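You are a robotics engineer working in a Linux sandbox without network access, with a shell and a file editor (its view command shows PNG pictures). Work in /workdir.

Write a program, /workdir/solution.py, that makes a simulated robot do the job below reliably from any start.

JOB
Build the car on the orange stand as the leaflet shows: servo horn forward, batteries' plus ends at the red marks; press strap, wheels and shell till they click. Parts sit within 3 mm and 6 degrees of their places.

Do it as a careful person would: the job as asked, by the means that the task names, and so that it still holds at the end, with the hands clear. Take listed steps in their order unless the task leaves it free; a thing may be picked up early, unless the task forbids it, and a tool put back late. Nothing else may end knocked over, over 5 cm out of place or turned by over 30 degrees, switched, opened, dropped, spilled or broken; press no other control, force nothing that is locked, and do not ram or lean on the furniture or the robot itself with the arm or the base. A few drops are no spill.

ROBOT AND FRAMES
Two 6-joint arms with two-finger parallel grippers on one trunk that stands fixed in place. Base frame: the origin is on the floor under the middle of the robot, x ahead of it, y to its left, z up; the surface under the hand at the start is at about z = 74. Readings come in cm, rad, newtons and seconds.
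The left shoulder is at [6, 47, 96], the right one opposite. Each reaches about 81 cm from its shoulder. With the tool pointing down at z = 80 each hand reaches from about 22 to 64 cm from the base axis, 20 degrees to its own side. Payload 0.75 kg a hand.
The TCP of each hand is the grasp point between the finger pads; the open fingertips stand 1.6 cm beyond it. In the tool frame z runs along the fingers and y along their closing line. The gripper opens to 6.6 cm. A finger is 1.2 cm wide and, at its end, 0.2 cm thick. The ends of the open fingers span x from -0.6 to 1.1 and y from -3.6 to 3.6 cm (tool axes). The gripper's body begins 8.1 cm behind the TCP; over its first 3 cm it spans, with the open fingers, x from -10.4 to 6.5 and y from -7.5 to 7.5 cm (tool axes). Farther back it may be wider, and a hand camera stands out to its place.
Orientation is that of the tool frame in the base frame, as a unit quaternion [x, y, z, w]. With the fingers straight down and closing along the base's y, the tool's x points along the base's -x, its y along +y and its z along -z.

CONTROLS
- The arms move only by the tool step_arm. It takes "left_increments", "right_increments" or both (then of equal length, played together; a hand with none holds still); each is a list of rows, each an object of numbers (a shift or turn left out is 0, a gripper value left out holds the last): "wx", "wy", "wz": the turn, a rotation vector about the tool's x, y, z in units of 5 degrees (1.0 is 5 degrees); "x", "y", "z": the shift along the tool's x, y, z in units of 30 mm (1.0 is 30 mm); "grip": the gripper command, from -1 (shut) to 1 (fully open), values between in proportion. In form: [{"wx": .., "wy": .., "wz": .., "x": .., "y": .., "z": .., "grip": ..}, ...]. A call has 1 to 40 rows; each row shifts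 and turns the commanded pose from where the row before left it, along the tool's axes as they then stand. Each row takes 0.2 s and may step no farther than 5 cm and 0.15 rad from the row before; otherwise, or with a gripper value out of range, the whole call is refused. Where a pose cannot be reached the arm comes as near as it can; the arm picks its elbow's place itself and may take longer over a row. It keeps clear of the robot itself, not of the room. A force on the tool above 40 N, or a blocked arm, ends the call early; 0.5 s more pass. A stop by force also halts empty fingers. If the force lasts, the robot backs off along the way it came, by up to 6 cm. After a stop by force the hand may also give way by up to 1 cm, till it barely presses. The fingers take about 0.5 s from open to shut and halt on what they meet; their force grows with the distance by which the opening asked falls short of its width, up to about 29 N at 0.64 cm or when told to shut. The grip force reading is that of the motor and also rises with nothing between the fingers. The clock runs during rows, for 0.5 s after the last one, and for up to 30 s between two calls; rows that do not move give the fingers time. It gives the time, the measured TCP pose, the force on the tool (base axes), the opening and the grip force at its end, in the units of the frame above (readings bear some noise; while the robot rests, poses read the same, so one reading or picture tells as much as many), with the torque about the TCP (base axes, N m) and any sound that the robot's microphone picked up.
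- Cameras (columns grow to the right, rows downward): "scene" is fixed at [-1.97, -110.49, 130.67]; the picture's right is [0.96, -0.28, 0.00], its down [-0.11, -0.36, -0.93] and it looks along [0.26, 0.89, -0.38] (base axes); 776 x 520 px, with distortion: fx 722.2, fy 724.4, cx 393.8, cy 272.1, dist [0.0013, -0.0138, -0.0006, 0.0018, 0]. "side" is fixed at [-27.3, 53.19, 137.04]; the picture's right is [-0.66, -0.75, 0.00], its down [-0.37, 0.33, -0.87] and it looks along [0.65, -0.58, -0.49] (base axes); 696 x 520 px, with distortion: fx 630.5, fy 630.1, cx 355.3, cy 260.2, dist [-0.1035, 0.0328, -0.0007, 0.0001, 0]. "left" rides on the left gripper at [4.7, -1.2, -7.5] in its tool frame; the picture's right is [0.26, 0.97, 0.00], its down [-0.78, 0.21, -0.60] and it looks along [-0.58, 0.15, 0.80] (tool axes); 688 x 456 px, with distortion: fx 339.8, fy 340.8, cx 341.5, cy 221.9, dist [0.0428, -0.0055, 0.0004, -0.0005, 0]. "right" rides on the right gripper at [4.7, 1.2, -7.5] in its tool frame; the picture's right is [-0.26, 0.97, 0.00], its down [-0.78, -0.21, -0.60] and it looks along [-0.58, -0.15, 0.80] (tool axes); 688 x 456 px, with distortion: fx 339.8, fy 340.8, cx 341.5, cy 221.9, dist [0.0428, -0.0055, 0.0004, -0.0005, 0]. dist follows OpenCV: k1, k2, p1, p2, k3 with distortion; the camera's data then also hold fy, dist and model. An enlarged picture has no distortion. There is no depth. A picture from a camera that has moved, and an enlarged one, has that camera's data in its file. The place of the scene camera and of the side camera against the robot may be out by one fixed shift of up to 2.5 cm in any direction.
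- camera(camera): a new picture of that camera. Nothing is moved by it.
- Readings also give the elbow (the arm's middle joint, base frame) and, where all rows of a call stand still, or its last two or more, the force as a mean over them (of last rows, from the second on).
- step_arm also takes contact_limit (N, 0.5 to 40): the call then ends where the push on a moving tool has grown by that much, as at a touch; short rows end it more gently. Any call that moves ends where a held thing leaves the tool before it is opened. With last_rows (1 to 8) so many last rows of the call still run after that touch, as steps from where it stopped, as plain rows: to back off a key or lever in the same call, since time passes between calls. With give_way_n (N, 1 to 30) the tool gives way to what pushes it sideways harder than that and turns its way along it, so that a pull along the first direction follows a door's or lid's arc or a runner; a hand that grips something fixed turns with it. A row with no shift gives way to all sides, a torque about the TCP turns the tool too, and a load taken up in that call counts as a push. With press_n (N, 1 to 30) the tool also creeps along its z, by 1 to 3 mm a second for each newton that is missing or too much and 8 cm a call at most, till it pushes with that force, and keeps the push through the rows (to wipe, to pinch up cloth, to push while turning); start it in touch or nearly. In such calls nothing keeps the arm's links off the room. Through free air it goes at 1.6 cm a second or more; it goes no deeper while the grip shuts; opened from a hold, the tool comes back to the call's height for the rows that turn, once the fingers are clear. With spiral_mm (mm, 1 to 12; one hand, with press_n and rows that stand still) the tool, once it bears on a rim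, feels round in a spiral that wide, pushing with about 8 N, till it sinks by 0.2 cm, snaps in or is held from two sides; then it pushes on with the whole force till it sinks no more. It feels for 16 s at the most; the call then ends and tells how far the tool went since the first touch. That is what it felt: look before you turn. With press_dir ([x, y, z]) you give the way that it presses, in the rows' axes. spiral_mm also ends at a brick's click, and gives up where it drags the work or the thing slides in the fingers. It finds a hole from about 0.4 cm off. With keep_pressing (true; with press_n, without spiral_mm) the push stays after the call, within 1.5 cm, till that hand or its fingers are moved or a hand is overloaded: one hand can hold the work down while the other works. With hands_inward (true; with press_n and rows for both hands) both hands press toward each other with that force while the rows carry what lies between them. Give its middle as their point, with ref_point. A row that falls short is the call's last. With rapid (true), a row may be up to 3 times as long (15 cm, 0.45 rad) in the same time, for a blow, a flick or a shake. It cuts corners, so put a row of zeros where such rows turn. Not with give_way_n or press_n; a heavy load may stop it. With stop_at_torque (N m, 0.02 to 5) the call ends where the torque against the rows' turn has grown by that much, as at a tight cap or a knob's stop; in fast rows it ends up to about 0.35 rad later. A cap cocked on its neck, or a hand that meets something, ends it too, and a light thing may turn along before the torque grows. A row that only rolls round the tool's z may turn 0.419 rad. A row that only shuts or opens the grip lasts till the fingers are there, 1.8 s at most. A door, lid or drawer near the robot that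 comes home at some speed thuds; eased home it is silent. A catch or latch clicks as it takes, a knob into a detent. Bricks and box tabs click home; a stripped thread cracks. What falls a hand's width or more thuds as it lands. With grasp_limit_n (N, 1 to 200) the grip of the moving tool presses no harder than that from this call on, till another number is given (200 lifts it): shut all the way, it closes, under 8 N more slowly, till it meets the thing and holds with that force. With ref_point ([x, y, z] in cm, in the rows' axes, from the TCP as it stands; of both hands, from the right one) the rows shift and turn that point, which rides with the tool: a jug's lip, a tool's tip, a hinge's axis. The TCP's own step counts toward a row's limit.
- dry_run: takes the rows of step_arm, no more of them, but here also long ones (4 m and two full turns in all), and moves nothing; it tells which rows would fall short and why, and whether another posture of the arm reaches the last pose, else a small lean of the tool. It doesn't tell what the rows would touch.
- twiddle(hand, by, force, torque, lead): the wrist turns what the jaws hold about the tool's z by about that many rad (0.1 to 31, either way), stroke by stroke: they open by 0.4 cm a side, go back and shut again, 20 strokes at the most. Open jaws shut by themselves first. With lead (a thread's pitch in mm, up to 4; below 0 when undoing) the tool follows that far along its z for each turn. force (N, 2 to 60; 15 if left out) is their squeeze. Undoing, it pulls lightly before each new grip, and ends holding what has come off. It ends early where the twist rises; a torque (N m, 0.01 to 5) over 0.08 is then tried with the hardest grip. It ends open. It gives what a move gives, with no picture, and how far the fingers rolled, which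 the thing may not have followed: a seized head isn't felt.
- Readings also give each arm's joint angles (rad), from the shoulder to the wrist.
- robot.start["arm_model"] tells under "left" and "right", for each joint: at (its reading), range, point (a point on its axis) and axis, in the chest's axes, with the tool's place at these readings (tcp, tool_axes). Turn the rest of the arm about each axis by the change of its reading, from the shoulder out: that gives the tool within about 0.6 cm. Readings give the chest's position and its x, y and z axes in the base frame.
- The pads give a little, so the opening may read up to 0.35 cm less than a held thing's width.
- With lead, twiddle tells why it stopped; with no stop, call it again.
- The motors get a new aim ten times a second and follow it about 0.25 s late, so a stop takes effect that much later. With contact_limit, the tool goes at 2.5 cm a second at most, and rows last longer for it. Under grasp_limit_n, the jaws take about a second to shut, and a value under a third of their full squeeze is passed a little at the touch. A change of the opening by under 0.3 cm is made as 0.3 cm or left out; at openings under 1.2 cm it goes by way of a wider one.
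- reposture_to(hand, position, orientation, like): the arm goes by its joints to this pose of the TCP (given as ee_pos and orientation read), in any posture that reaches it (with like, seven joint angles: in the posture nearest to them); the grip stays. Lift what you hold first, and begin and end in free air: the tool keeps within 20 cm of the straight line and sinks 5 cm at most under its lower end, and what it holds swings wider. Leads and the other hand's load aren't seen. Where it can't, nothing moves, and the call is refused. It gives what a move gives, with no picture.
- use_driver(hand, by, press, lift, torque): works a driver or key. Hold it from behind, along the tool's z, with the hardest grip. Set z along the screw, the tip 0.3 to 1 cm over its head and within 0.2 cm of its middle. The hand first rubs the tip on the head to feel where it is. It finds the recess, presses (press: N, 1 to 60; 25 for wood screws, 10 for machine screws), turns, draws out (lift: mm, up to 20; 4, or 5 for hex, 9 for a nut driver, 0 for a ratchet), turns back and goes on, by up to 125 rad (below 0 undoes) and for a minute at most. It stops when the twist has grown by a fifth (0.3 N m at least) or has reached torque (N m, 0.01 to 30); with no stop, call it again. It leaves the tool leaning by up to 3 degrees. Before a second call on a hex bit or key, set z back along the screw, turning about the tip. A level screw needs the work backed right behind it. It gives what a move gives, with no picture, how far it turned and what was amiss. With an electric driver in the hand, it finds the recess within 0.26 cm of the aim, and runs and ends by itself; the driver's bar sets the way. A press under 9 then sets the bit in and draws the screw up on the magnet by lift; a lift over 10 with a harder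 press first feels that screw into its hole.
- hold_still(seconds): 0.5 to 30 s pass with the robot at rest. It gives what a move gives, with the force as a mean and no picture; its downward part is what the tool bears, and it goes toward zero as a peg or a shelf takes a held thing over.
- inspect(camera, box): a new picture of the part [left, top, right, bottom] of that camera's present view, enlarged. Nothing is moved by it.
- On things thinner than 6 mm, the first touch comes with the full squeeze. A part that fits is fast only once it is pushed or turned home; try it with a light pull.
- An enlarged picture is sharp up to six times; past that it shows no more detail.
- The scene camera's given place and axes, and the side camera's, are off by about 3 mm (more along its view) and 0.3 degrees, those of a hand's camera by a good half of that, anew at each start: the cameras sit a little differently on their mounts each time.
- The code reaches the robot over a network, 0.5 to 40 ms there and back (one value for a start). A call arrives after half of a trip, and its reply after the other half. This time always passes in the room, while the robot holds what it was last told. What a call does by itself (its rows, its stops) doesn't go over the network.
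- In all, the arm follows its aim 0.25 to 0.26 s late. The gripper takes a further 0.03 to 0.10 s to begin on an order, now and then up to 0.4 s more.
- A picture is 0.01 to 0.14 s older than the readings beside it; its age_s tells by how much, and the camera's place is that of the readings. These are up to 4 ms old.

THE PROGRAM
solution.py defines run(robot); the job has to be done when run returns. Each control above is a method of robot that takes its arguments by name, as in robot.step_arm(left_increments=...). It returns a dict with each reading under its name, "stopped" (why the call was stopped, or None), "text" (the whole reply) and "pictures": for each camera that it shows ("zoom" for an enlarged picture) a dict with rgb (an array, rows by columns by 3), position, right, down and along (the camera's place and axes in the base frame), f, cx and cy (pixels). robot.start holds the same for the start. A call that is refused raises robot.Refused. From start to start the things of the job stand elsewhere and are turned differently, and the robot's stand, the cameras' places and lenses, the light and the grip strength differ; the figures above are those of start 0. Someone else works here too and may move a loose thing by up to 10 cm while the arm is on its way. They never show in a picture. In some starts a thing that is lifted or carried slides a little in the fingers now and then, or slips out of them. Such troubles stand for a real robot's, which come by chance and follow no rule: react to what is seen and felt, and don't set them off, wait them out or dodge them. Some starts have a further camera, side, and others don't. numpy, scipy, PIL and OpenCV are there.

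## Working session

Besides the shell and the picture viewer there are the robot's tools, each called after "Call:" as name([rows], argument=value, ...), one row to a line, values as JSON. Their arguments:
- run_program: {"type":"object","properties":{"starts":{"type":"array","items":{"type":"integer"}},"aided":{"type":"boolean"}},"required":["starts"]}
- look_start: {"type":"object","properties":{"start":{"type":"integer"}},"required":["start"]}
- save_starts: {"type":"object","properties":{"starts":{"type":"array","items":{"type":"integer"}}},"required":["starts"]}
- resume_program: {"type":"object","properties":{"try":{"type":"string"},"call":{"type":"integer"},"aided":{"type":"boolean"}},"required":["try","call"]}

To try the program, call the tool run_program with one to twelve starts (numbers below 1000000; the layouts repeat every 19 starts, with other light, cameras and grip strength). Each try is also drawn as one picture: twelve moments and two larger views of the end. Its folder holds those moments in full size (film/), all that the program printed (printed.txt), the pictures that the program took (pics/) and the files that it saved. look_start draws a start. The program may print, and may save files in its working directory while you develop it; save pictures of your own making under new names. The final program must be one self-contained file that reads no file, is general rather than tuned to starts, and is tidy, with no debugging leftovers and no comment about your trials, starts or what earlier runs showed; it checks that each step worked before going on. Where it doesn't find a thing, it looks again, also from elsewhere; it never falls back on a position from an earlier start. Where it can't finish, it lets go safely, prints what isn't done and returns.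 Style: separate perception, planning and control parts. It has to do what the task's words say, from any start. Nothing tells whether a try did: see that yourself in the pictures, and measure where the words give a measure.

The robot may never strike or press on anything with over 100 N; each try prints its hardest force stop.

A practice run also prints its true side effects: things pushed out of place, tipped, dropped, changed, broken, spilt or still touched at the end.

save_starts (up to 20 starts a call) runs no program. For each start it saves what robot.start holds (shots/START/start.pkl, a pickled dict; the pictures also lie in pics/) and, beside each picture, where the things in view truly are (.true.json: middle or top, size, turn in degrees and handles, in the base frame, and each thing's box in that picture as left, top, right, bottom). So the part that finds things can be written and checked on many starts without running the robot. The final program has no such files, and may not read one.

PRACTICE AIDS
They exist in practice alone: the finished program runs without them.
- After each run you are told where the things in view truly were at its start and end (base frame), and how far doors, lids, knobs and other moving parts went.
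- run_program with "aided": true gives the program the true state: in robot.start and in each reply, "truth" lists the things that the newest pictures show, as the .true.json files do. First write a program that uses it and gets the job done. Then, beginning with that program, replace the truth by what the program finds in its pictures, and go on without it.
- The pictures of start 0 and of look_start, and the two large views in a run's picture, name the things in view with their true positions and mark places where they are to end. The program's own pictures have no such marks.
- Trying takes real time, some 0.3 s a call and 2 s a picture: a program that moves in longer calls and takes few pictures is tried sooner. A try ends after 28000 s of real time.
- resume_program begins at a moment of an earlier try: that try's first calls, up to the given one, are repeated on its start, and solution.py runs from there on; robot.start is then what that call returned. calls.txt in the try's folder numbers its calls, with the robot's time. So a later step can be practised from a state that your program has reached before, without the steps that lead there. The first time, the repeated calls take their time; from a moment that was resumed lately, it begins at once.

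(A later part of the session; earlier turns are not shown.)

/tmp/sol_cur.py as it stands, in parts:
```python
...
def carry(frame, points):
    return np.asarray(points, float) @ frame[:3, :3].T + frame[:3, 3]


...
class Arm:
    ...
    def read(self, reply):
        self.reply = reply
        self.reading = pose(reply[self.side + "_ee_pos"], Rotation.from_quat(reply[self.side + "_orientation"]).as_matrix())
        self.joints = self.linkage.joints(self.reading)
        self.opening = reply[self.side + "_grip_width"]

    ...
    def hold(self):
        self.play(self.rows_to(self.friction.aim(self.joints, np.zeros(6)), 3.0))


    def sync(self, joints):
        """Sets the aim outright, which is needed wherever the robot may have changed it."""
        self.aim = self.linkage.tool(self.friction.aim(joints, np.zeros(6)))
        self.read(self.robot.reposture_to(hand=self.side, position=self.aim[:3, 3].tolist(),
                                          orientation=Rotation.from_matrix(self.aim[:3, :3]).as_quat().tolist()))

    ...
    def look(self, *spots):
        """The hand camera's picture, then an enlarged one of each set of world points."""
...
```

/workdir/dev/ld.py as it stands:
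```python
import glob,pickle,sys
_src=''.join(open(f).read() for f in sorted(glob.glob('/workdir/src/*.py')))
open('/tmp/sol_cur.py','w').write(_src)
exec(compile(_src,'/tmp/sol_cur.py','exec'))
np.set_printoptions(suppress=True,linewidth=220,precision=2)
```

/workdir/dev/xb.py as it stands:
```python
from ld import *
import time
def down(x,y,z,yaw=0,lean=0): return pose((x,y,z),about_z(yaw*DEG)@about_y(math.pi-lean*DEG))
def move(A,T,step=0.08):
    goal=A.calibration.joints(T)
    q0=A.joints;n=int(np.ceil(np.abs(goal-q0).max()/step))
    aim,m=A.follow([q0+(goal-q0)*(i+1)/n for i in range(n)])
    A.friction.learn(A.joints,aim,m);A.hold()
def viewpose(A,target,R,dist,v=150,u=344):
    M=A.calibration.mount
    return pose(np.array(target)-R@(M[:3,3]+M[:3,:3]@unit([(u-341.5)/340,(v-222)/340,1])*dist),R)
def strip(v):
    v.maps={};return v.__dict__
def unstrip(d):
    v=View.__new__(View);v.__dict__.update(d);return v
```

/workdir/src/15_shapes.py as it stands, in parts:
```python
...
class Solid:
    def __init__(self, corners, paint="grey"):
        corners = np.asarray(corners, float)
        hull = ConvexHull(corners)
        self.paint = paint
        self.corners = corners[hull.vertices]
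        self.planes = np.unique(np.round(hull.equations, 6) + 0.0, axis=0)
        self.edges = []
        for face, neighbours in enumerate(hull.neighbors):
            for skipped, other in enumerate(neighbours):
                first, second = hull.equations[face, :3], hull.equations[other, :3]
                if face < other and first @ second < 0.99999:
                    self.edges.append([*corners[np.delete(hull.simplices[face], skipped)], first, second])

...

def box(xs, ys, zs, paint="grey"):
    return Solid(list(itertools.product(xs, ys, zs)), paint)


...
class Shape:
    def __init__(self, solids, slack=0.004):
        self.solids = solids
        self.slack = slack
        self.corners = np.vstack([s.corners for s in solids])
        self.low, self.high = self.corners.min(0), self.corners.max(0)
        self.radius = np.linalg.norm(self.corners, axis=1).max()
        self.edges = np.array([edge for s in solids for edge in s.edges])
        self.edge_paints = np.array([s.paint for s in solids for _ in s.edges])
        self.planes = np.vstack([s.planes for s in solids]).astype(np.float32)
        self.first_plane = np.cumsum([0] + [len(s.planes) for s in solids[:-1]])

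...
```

View /workdir/dev/s.png

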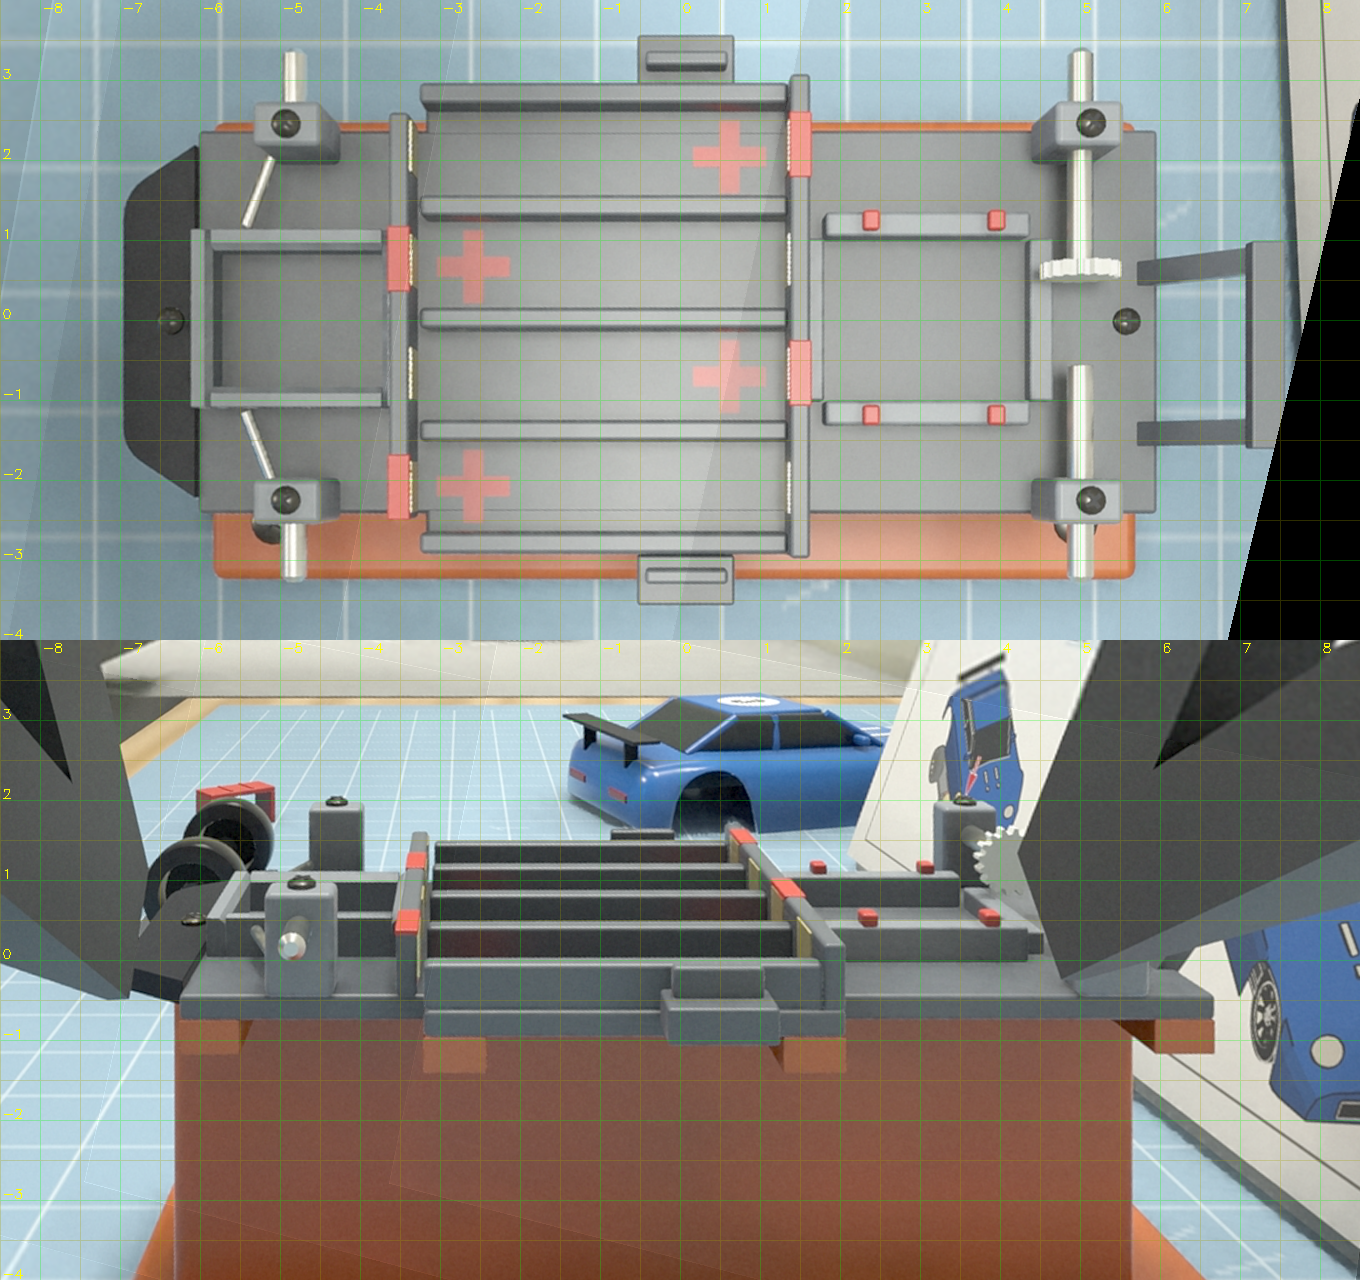

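```bash
cd /workdir; python - <<'E'
s=open('src/15_shapes.py').read()
s=s.replace('''        self.edges = np.array([edge for s in solids for edge in s.edges])
        self.edge_paints = np.array([s.paint for s in solids for _ in s.edges])''','''        self.edges = np.array([edge for s in solids if s.outlined for edge in s.edges]).reshape(-1, 4, 3)
        self.edge_paints = np.array([s.paint for s in solids if s.outlined for _ in s.edges])''')
s=s.replace('''    def __init__(self, corners, paint="grey"):
        corners = np.asarray(corners, float)
        hull = ConvexHull(corners)
        self.paint = paint''','''    def __init__(self, corners, paint="grey", outlined=True):
        corners = np.asarray(corners, float)
        hull = ConvexHull(corners)
        self.paint, self.outlined = paint, outlined''')
s=s.replace('''def box(xs, ys, zs, paint="grey"):
    return Solid(list(itertools.product(xs, ys, zs)), paint)''','''def box(xs, ys, zs, paint="grey", outlined=True):
    return Solid(list(itertools.product(xs, ys, zs)), paint, outlined)''')
open('src/15_shapes.py','w').write(s)
E
cat > dev/x1.py <<'E'
from xb import *
def run(robot):
    A=Arm(robot,'right');B=Arm(robot,'left');out=[]
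    for a,s in ((A,-1),(B,1)):
        a.sync(a.joints)
    for a,s in ((A,-1),(B,1)):
        a.hold();out.append((a.side,a.joints,[strip(v) for v in a.look()]))
        move(a,down(32,s*38,100,0,0))
    for a,s in ((A,-1),(B,1)):
        for T in [down(32,s*25,98,0,0),down(42,s*22,96,0,0),down(36,s*8,98,0,0),down(38,s*15,96,s*-80,0),down(36,s*20,94,s*-170,0),down(32,s*38,100,0,0)]:
            move(a,T);vs=a.look(*[carry(a.tool,[(x,sg*y,z) for x in(-1,1.5) for y in(3.3,3.8) for z in(0,2)]) for sg in(-1,1) if T[0,3]==42]);v=vs[0];print(a.side,v.gridded,getattr(v,'grid_quality',0))
            out.append((a.side,a.joints,[strip(v) for v in vs]))
    pickle.dump((out,A.calibration.values,B.calibration.values,A.calibration.mount,B.calibration.mount),open('over.pkl','wb'))
E
```

```text
(no output)
```

Call:
run_program(starts=[1,2,7,9,14,25], aided=true)

```text
start 1: the program ran to its end; ended at 71 s after 50 calls; force stops 0; side effects: none; picture: runs/014_start1/film.png
truly, at the start (base frame, cm): club motor middle [48.4, 16.8, 74.8], turned -90.0 degrees; steering servo middle [49.4, -0.9, 74.9], turned -79.0 degrees; race battery middle [58.5, -29.6, 74.9], turned 90.0 degrees; race battery middle [58.5, -33.8, 74.9], turned 90.0 degrees; race battery middle [58.5, -38.0, 74.9], turned 90.0 degrees; race battery middle [58.5, -42.2, 74.9], turned 90.0 degrees; motor strap middle [62.2, 11.6, 74.6], turned 51.0 degrees; race wheel middle [44.5, -29.7, 75.6], turned 0.0 degrees; race wheel middle [44.5, -34.3, 75.6], turned 0.0 degrees; race wheel middle [44.5, 4.3, 75.6], turned 180.0 degrees; race wheel middle [44.5, -0.3, 75.6], turned 180.0 degrees; blue body shell middle [53.3, 26.9, 75.9], turned -73.0 degrees; model car leaflet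 middle [70.7, -19.7, 88.3], turned -88.0 degrees
truly, at the end (base frame, cm): club motor middle [48.4, 16.8, 74.8], turned -90.0 degrees; steering servo middle [49.4, -0.9, 74.9], turned -79.0 degrees; race battery middle [58.5, -29.6, 74.9], turned 90.0 degrees; race battery middle [58.5, -33.8, 74.9], turned 90.0 degrees; race battery middle [58.5, -38.0, 74.9], turned 90.0 degrees; race battery middle [58.5, -42.2, 74.9], turned 90.0 degrees; motor strap middle [62.2, 11.6, 74.6], turned 51.0 degrees; race wheel middle [44.5, -29.7, 75.6], turned 0.0 degrees; race wheel middle [44.5, -34.3, 75.6], turned 0.0 degrees; race wheel middle [44.5, 4.3, 75.6], turned 180.0 degrees; race wheel middle [44.5, -0.3, 75.6], turned 180.0 degrees; blue body shell middle [53.3, 26.9, 75.9], turned -73.0 degrees; model car leaflet middle [70.7, -19.7, 88.3], turned -88.0 degrees
right True (2911, 4525, 0.03445879810706005)
right True (5172, 7255, 0.03168834113525641)
right True (3899, 5911, 0.029851803353592426)
right True (4685, 7131, 0.03139960432840883)
right False (1354, 2025, 0.12375701061001973)
right True (3312, 4834, 0.045795595801181595)
left True (2760, 3723, 0.04869840628868932)
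left True (5021, 5935, 0.028063111938508543)
left True (4510, 5986, 0.032162936756365924)
left True (6235, 7452, 0.028413146259473943)
left False (788, 892, 0.23369323741455134)
left False (1917, 2532, 0.06942573222945404)

start 2: the program ran to its end; ended at 72 s after 50 calls; force stops 0; side effects: none; picture: runs/014_start2/film.png
truly, at the start (base frame, cm): club motor middle [56.9, 25.9, 74.8], turned 68.0 degrees; steering servo middle [52.2, 13.5, 74.9], turned -173.0 degrees; race battery middle [53.5, -19.6, 74.9], turned 90.0 degrees; race battery middle [53.5, -23.8, 74.9], turned 90.0 degrees; race battery middle [53.5, -28.0, 74.9], turned 90.0 degrees; race battery middle [53.5, -32.2, 74.9], turned 90.0 degrees; motor strap middle [53.5, 21.0, 74.6], turned 165.0 degrees; race wheel middle [39.5, -19.7, 75.6], turned 0.0 degrees; race wheel middle [39.5, -24.3, 75.6], turned 0.0 degrees; race wheel middle [39.5, 14.3, 75.6], turned 180.0 degrees; race wheel middle [39.5, 9.7, 75.6], turned 180.0 degrees; blue body shell middle [49.6, 3.3, 75.9], turned 88.0 degrees; model car leaflet middle [66.4, -5.0, 88.3], turned -90.0 degrees
truly, at the end (base frame, cm): club motor middle [56.9, 25.9, 74.8], turned 68.0 degrees; steering servo middle [52.2, 13.5, 74.9], turned -173.0 degrees; race battery middle [53.5, -19.6, 74.9], turned 90.0 degrees; race battery middle [53.5, -23.8, 74.9], turned 90.0 degrees; race battery middle [53.5, -28.0, 74.9], turned 90.0 degrees; race battery middle [53.5, -32.2, 74.9], turned 90.0 degrees; motor strap middle [53.5, 21.0, 74.6], turned 165.0 degrees; race wheel middle [39.5, -19.7, 75.6], turned 0.0 degrees; race wheel middle [39.5, -24.3, 75.6], turned 0.0 degrees; race wheel middle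 [39.5, 14.3, 75.6], turned 180.0 degrees; race wheel middle [39.5, 9.7, 75.6], turned 180.0 degrees; blue body shell middle [49.6, 3.3, 75.9], turned 88.0 degrees; white paint pot middle [63.8, -52.8, 76.2], turned -87.0 degrees; green paint pot middle [63.0, -58.0, 76.2], turned -85.0 degrees
right True (4641, 6061, 0.030555370658072345)
right True (6065, 7348, 0.026080185209990565)
right True (4862, 6546, 0.03137616359620122)
right True (5274, 7202, 0.029656781179595776)
right False (2389, 3048, 0.09253203848650024)
right True (4972, 6013, 0.03691048707535529)
left True (4990, 7088, 0.032007605576549074)
left True (6588, 9050, 0.025752952305134212)
left True (5180, 7792, 0.02612700357869939)
left True (5523, 7717, 0.027038172437706093)
left True (2198, 4258, 0.0462328508158936)
left True (4522, 6410, 0.042478609465960826)

start 7: the program ran to its end; ended at 72 s after 50 calls; force stops 0; side effects: none; picture: runs/014_start7/film.png
truly, at the start (base frame, cm): club motor middle [23.9, -11.8, 74.8], turned -146.0 degrees; steering servo middle [29.4, 5.4, 74.9], turned -39.0 degrees; race battery middle [43.5, -14.6, 74.9], turned 90.0 degrees; race battery middle [43.5, -18.8, 74.9], turned 90.0 degrees; race battery middle [43.5, -23.0, 74.9], turned 90.0 degrees; race battery middle [43.5, -27.2, 74.9], turned 90.0 degrees; motor strap middle [36.5, 10.8, 74.6], turned 52.0 degrees; race wheel middle [29.5, -14.7, 75.6], turned 0.0 degrees; race wheel middle [29.5, -19.3, 75.6], turned 0.0 degrees; race wheel middle [29.5, 19.3, 75.6], turned -180.0 degrees; race wheel middle [29.5, 14.7, 75.6], turned -180.0 degrees; blue body shell middle [52.2, 32.9, 75.9], turned -12.0 degrees; model car leaflet middle [56.0, 0.5, 88.3], turned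 -90.0 degrees
truly, at the end (base frame, cm): club motor middle [23.9, -11.8, 74.8], turned -146.0 degrees; steering servo middle [29.4, 5.4, 74.9], turned -39.0 degrees; race battery middle [43.5, -14.6, 74.9], turned 90.0 degrees; race battery middle [43.5, -18.8, 74.9], turned 90.0 degrees; race battery middle [43.5, -23.0, 74.9], turned 90.0 degrees; race battery middle [43.5, -27.2, 74.9], turned 90.0 degrees; motor strap middle [36.5, 10.8, 74.6], turned 52.0 degrees; race wheel middle [29.5, -14.7, 75.6], turned 0.0 degrees; race wheel middle [29.5, -19.3, 75.6], turned 0.0 degrees; race wheel middle [29.5, 19.3, 75.6], turned -180.0 degrees; race wheel middle [29.5, 14.7, 75.6], turned -180.0 degrees; blue body shell middle [52.2, 32.9, 75.9], turned -12.0 degrees; white paint pot middle [53.8, -47.8, 76.2], turned -87.0 degrees; green paint pot middle [53.0, -53.0, 76.2], turned -85.0 degrees; red paint pot middle [58.5, -45.5, 76.2], turned -110.0 degrees; blue paint pot middle [59.2, -50.0, 76.2], turned -115.0 degrees
right True (6491, 8154, 0.026996006404788157)
right True (4529, 6328, 0.034287050649012316)
right True (5090, 6717, 0.03273274687309874)
right True (4476, 6101, 0.03125467465992844)
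right True (4749, 7159, 0.02908911200092249)
right True (4853, 6173, 0.040615974087452975)
left True (6394, 7673, 0.0293081269486017)
left True (5340, 6688, 0.03296113805162479)
left True (5606, 7150, 0.03372264095694312)
left True (4801, 6111, 0.03139524205259276)
left True (4370, 5379, 0.03750652267764751)
left True (5734, 6876, 0.03594259009330693)

start 9: the program ran to its end; ended at 72 s after 50 calls; force stops 0; side effects: none; picture: runs/014_start9/film.png
truly, at the start (base frame, cm): club motor middle [43.8, 10.7, 74.8], turned -172.0 degrees; steering servo middle [37.7, 12.0, 74.9], turned 126.0 degrees; race battery middle [43.5, -14.6, 74.9], turned 90.0 degrees; race battery middle [43.5, -18.8, 74.9], turned 90.0 degrees; race battery middle [43.5, -23.0, 74.9], turned 90.0 degrees; race battery middle [43.5, -27.2, 74.9], turned 90.0 degrees; motor strap middle [51.1, 22.4, 74.6], turned 95.0 degrees; race wheel middle [29.5, -14.7, 75.6], turned 0.0 degrees; race wheel middle [29.5, -19.3, 75.6], turned 0.0 degrees; race wheel middle [29.5, 19.3, 75.6], turned -180.0 degrees; race wheel middle [29.5, 14.7, 75.6], turned -180.0 degrees; blue body shell middle [39.6, 30.5, 75.9], turned -150.0 degrees; model car leaflet middle [56.2, -2.2, 88.3], turned -91.0 degrees
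truly, at the end (base frame, cm): club motor middle [43.8, 10.7, 74.8], turned -172.0 degrees; steering servo middle [37.7, 12.0, 74.9], turned 126.0 degrees; race battery middle [43.5, -14.6, 74.9], turned 90.0 degrees; race battery middle [43.5, -18.8, 74.9], turned 90.0 degrees; race battery middle [43.5, -23.0, 74.9], turned 90.0 degrees; race battery middle [43.5, -27.2, 74.9], turned 90.0 degrees; motor strap middle [51.1, 22.4, 74.6], turned 95.0 degrees; race wheel middle [29.5, -14.7, 75.6], turned 0.0 degrees; race wheel middle [29.5, -19.3, 75.6], turned 0.0 degrees; race wheel middle [29.5, 19.3, 75.6], turned -180.0 degrees; race wheel middle [29.5, 14.7, 75.6], turned -180.0 degrees; blue body shell middle [39.6, 30.5, 75.9], turned -150.0 degrees; white paint pot middle [53.8, -47.8, 76.2], turned -87.0 degrees; green paint pot middle [53.0, -53.0, 76.2], turned -85.0 degrees; red paint pot middle [58.5, -45.5, 76.2], turned -110.0 degrees; blue paint pot middle [59.2, -50.0, 76.2], turned -115.0 degrees
right True (6839, 8371, 0.025811871093836643)
right True (4668, 5991, 0.03346661404912071)
right True (5085, 7079, 0.03390632074307981)
right True (4188, 5779, 0.029259778886671764)
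right True (5245, 6457, 0.02775974352185375)
right True (5208, 6137, 0.04124370595229327)
left True (6330, 7733, 0.023631835535843297)
left True (4771, 6287, 0.03029917735095153)
left True (4383, 6260, 0.03280398337004956)
left True (5308, 6668, 0.02866321393583274)
left True (4575, 5910, 0.036553424205357954)
left True (5490, 6496, 0.03531512868773623)

start 14: the program ran to its end; ended at 72 s after 50 calls; force stops 0; side effects: none; picture: runs/014_start14/film.png
truly, at the start (base frame, cm): club motor middle [34.3, 0.0, 74.8], turned -159.0 degrees; steering servo middle [45.3, 19.0, 74.9], turned -10.0 degrees; race battery middle [53.5, -19.6, 74.9], turned 90.0 degrees; race battery middle [53.5, -23.8, 74.9], turned 90.0 degrees; race battery middle [53.5, -28.0, 74.9], turned 90.0 degrees; race battery middle [53.5, -32.2, 74.9], turned 90.0 degrees; motor strap middle [49.4, 7.6, 74.6], turned 41.0 degrees; race wheel middle [39.5, -19.7, 75.6], turned 0.0 degrees; race wheel middle [39.5, -24.3, 75.6], turned 0.0 degrees; race wheel middle [39.5, 14.3, 75.6], turned 180.0 degrees; race wheel middle [39.5, 9.7, 75.6], turned 180.0 degrees; blue body shell middle [56.8, 30.2, 75.9], turned 5.0 degrees; model car leaflet middle [65.4, -7.4, 88.3], turned -88.0 degrees
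truly, at the end (base frame, cm): club motor middle [34.3, 0.0, 74.8], turned -159.0 degrees; steering servo middle [45.3, 19.0, 74.9], turned -10.0 degrees; race battery middle [53.5, -19.6, 74.9], turned 90.0 degrees; race battery middle [53.5, -23.8, 74.9], turned 90.0 degrees; race battery middle [53.5, -28.0, 74.9], turned 90.0 degrees; race battery middle [53.5, -32.2, 74.9], turned 90.0 degrees; motor strap middle [49.4, 7.6, 74.6], turned 41.0 degrees; race wheel middle [39.5, -19.7, 75.6], turned 0.0 degrees; race wheel middle [39.5, -24.3, 75.6], turned 0.0 degrees; race wheel middle [39.5, 14.3, 75.6], turned 180.0 degrees; race wheel middle [39.5, 9.7, 75.6], turned 180.0 degrees; blue body shell middle [56.8, 30.2, 75.9], turned 5.0 degrees; white paint pot middle [63.8, -52.8, 76.2], turned -87.0 degrees; green paint pot middle [63.0, -58.0, 76.2], turned -85.0 degrees
right True (3436, 6876, 0.03373463489479504)
right True (4844, 8316, 0.030499127892473974)
right True (4020, 6872, 0.03864626664530049)
right True (4195, 7474, 0.03750335476916243)
right False (2223, 4458, 0.06358256139992632)
right True (3712, 6341, 0.0451546446643542)
left True (4696, 5944, 0.031654584860194075)
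left True (6536, 7691, 0.023024567424554006)
left True (5987, 7657, 0.025715762560986052)
left True (6183, 7711, 0.025853433432583624)
left True (2722, 3355, 0.05300457266872534)
left True (3955, 4749, 0.04784834683719639)

start 25: the program ran to its end; ended at 72 s after 50 calls; force stops 0; side effects: none; picture: runs/014_start25/film.png
truly, at the start (base frame, cm): club motor middle [29.3, -9.3, 74.8], turned 150.0 degrees; steering servo middle [36.9, -4.7, 74.9], turned -153.0 degrees; race battery middle [43.5, -29.6, 74.9], turned 90.0 degrees; race battery middle [43.5, -33.8, 74.9], turned 90.0 degrees; race battery middle [43.5, -38.0, 74.9], turned 90.0 degrees; race battery middle [43.5, -42.2, 74.9], turned 90.0 degrees; motor strap middle [45.0, -23.0, 74.6], turned -62.0 degrees; race wheel middle [29.5, -29.7, 75.6], turned 0.0 degrees; race wheel middle [29.5, -34.3, 75.6], turned 0.0 degrees; race wheel middle [29.5, 4.3, 75.6], turned 180.0 degrees; race wheel middle [29.5, -0.3, 75.6], turned 180.0 degrees; blue body shell middle [37.2, 14.9, 75.9], turned -127.0 degrees; model car leaflet middle [55.8, -8.6, 88.3], turned -90.0 degrees
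truly, at the end (base frame, cm): club motor middle [29.3, -9.3, 74.8], turned 150.0 degrees; steering servo middle [36.9, -4.7, 74.9], turned -153.0 degrees; race battery middle [43.5, -29.6, 74.9], turned 90.0 degrees; race battery middle [43.5, -33.8, 74.9], turned 90.0 degrees; race battery middle [43.5, -38.0, 74.9], turned 90.0 degrees; race battery middle [43.5, -42.2, 74.9], turned 90.0 degrees; motor strap middle [45.0, -23.0, 74.6], turned -62.0 degrees; race wheel middle [29.5, -29.7, 75.6], turned 0.0 degrees; race wheel middle [29.5, -34.3, 75.6], turned 0.0 degrees; race wheel middle [29.5, 4.3, 75.6], turned 180.0 degrees; race wheel middle [29.5, -0.3, 75.6], turned 180.0 degrees; blue body shell middle [37.2, 14.9, 75.9], turned -127.0 degrees; white paint pot middle [53.8, -62.8, 76.2], turned -87.0 degrees; model car leaflet middle [55.8, -8.6, 88.3], turned -90.0 degrees; red paint pot middle [58.5, -60.5, 76.2], turned -110.0 degrees; green paint pot middle [53.0, -68.0, 76.2], turned -85.0 degrees
right True (5842, 7601, 0.0253720764538476)
right True (4136, 5630, 0.03266157129377649)
right True (4010, 5274, 0.04117376361626117)
right True (3730, 5387, 0.037104248814343564)
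right True (4346, 5849, 0.033979634454368746)
right True (6434, 7883, 0.03102198412184925)
left True (5155, 6162, 0.0354102976584716)
left True (4777, 5593, 0.038400271032903256)
left True (4939, 6317, 0.033338013444205714)
left True (5563, 6773, 0.029650622395050095)
left True (4772, 6116, 0.03039884352913704)
left False (2814, 3395, 0.08215468413361925)
```

```bash
cd /workdir; ls; wc -l src/* dev/*.py; cat src/00_head.py src/10_const.py src/15_shapes.py
```

```text
dev
pics
runs
shots
solution.py
src
start0
   81 src/00_head.py
    3 src/10_const.py
   68 src/15_shapes.py
  176 src/20_camera.py
  119 src/25_fit.py
  122 src/30_kinematics.py
  130 src/50_arm.py
   93 dev/base.py
   35 dev/c_chassis.py
   42 dev/c_fing.py
   22 dev/c_parts.py
   35 dev/c_parts2.py
   51 dev/calib.py
   35 dev/em.py
   62 dev/grid0.py
    5 dev/ld.py
   12 dev/lst.py
   16 dev/mont.py
   21 dev/ortho.py
   14 dev/sheet.py
    9 dev/show.py
   38 dev/sysid.py
   20 dev/sysid2.py
   10 dev/t1.py
    9 dev/t2.py
   13 dev/t3.py
   18 dev/t4.py
   25 dev/t5.py
    8 dev/t6.py
   13 dev/x1.py
   15 dev/xb.py
 1320 total
"""Builds the model car on its stand with two soft-jointed arms.

Lengths are in cm and angles in rad. A pose is a 4 x 4 matrix. The world frame is that of the
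cutting mat's grid, which lies close to the robot's base frame.
"""
import itertools
import math

import cv2
import numpy as np
from scipy.spatial import ConvexHull
from scipy.spatial.transform import Rotation

# ======================================================================================
# Geometry
# ======================================================================================

X, Y, Z = np.eye(3)
DEG = math.pi / 180


def turn(vector):
    """Rotation matrix of a rotation vector."""
    return cv2.Rodrigues(np.asarray(vector, float))[0]


def turn_vector(matrix):
    return Rotation.from_matrix(matrix).as_rotvec()


def pose(position=(0, 0, 0), rotation=None):
    result = np.eye(4)
    result[:3, 3] = position
    if rotation is not None:
        result[:3, :3] = rotation
    return result


def flat_pose(x, y, z, yaw=0.0):
    return pose((x, y, z), turn(yaw * Z))


def inverse(frame):
    return pose(-frame[:3, :3].T @ frame[:3, 3], frame[:3, :3].T)


def carry(frame, points):
    return np.asarray(points, float) @ frame[:3, :3].T + frame[:3, 3]


def shifted(frame, shift):
    return pose(shift) @ frame


def nudged(frame, step):
    """The frame after a shift (step[:3]) and a turn about its own origin (step[3:])."""
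    return pose(frame[:3, 3] + step[:3], turn(step[3:]) @ frame[:3, :3])


def difference(frame, origin):
    """The step that nudges `origin` into `frame`."""
    return np.r_[frame[:3, 3] - origin[:3, 3], turn_vector(frame[:3, :3] @ origin[:3, :3].T)]


def yaw_of(frame):
    return math.atan2(frame[1, 0], frame[0, 0])


def wrap(value, period=2 * math.pi):
    return (value + period / 2) % period - period / 2


def unit(vectors):
    vectors = np.asarray(vectors, float)
    return vectors / np.maximum(np.linalg.norm(vectors, axis=-1, keepdims=True), 1e-12)


def tukey(residuals, reach):
    return np.clip(1 - (residuals / reach) ** 2, 0, 1) ** 2


TABLE_Z = 74.0
GRID = 2.0
FULL_OPENING = 6.6
# ======================================================================================
# Shapes: every thing is a set of painted convex solids
# ======================================================================================

class Solid:
    def __init__(self, corners, paint="grey", outlined=True):
        corners = np.asarray(corners, float)
        hull = ConvexHull(corners)
        self.paint, self.outlined = paint, outlined
        self.corners = corners[hull.vertices]
        self.planes = np.unique(np.round(hull.equations, 6) + 0.0, axis=0)
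        self.edges = []
        for face, neighbours in enumerate(hull.neighbors):
            for skipped, other in enumerate(neighbours):
                first, second = hull.equations[face, :3], hull.equations[other, :3]
                if face < other and first @ second < 0.99999:
                    self.edges.append([*corners[np.delete(hull.simplices[face], skipped)], first, second])

    def depth(self, points):
        """Negative inside, and outside no more than the distance to the solid."""
        return (points @ self.planes[:, :3].T + self.planes[:, 3]).max(-1)


def box(xs, ys, zs, paint="grey", outlined=True):
    return Solid(list(itertools.product(xs, ys, zs)), paint, outlined)


def rod(axis, centre, radii, stations, paint="grey", flats=np.inf, sides=32):
    """A body of revolution along axis 0, 1 or 2, optionally flattened above and below."""
    angles = (np.arange(sides) + 0.5) * 2 * np.pi / sides
    rings = []
    for radius, station in zip(np.broadcast_to(radii, len(stations)), stations):
        ring = radius * np.c_[np.cos(angles), np.sin(angles)]
        ring[:, 1] = np.clip(ring[:, 1], -flats, flats)
        rings.append(np.insert(ring + centre, axis, station, axis=1))
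    return Solid(np.vstack(rings), paint)


class Shape:
    def __init__(self, solids, slack=0.004):
        self.solids = solids
        self.slack = slack
        self.corners = np.vstack([s.corners for s in solids])
        self.low, self.high = self.corners.min(0), self.corners.max(0)
        self.radius = np.linalg.norm(self.corners, axis=1).max()
        self.edges = np.array([edge for s in solids if s.outlined for edge in s.edges]).reshape(-1, 4, 3)
        self.edge_paints = np.array([s.paint for s in solids if s.outlined for _ in s.edges])
        self.planes = np.vstack([s.planes for s in solids]).astype(np.float32)
        self.first_plane = np.cumsum([0] + [len(s.planes) for s in solids[:-1]])

    def depth(self, points):
        heights = np.asarray(points, np.float32) @ self.planes[:, :3].T + self.planes[:, 3]
        return np.maximum.reduceat(heights, self.first_plane, axis=-1).min(-1)

    def entries(self, eye, targets, shrink=0.0):
        """For each ray from the eye and each solid, where it enters (1 is at the target; inf for a miss)."""
        rates = (targets - eye).astype(np.float32) @ self.planes[:, :3].T
        heights = (self.planes[:, :3] @ eye + self.planes[:, 3] + shrink).astype(np.float32)
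        rates[np.abs(rates) < 1e-9] = 1e-9
        crossings = -heights / rates
        enter = np.maximum.reduceat(np.where(rates < 0, crossings, 0), self.first_plane, axis=1)
        leave = np.minimum.reduceat(np.where(rates > 0, crossings, np.inf), self.first_plane, axis=1)
        return np.where(enter < leave, enter, np.inf)

    def hides(self, eye, targets, shrink=0.004):
        return (self.entries(eye, targets, shrink) < 1).any(1)
```

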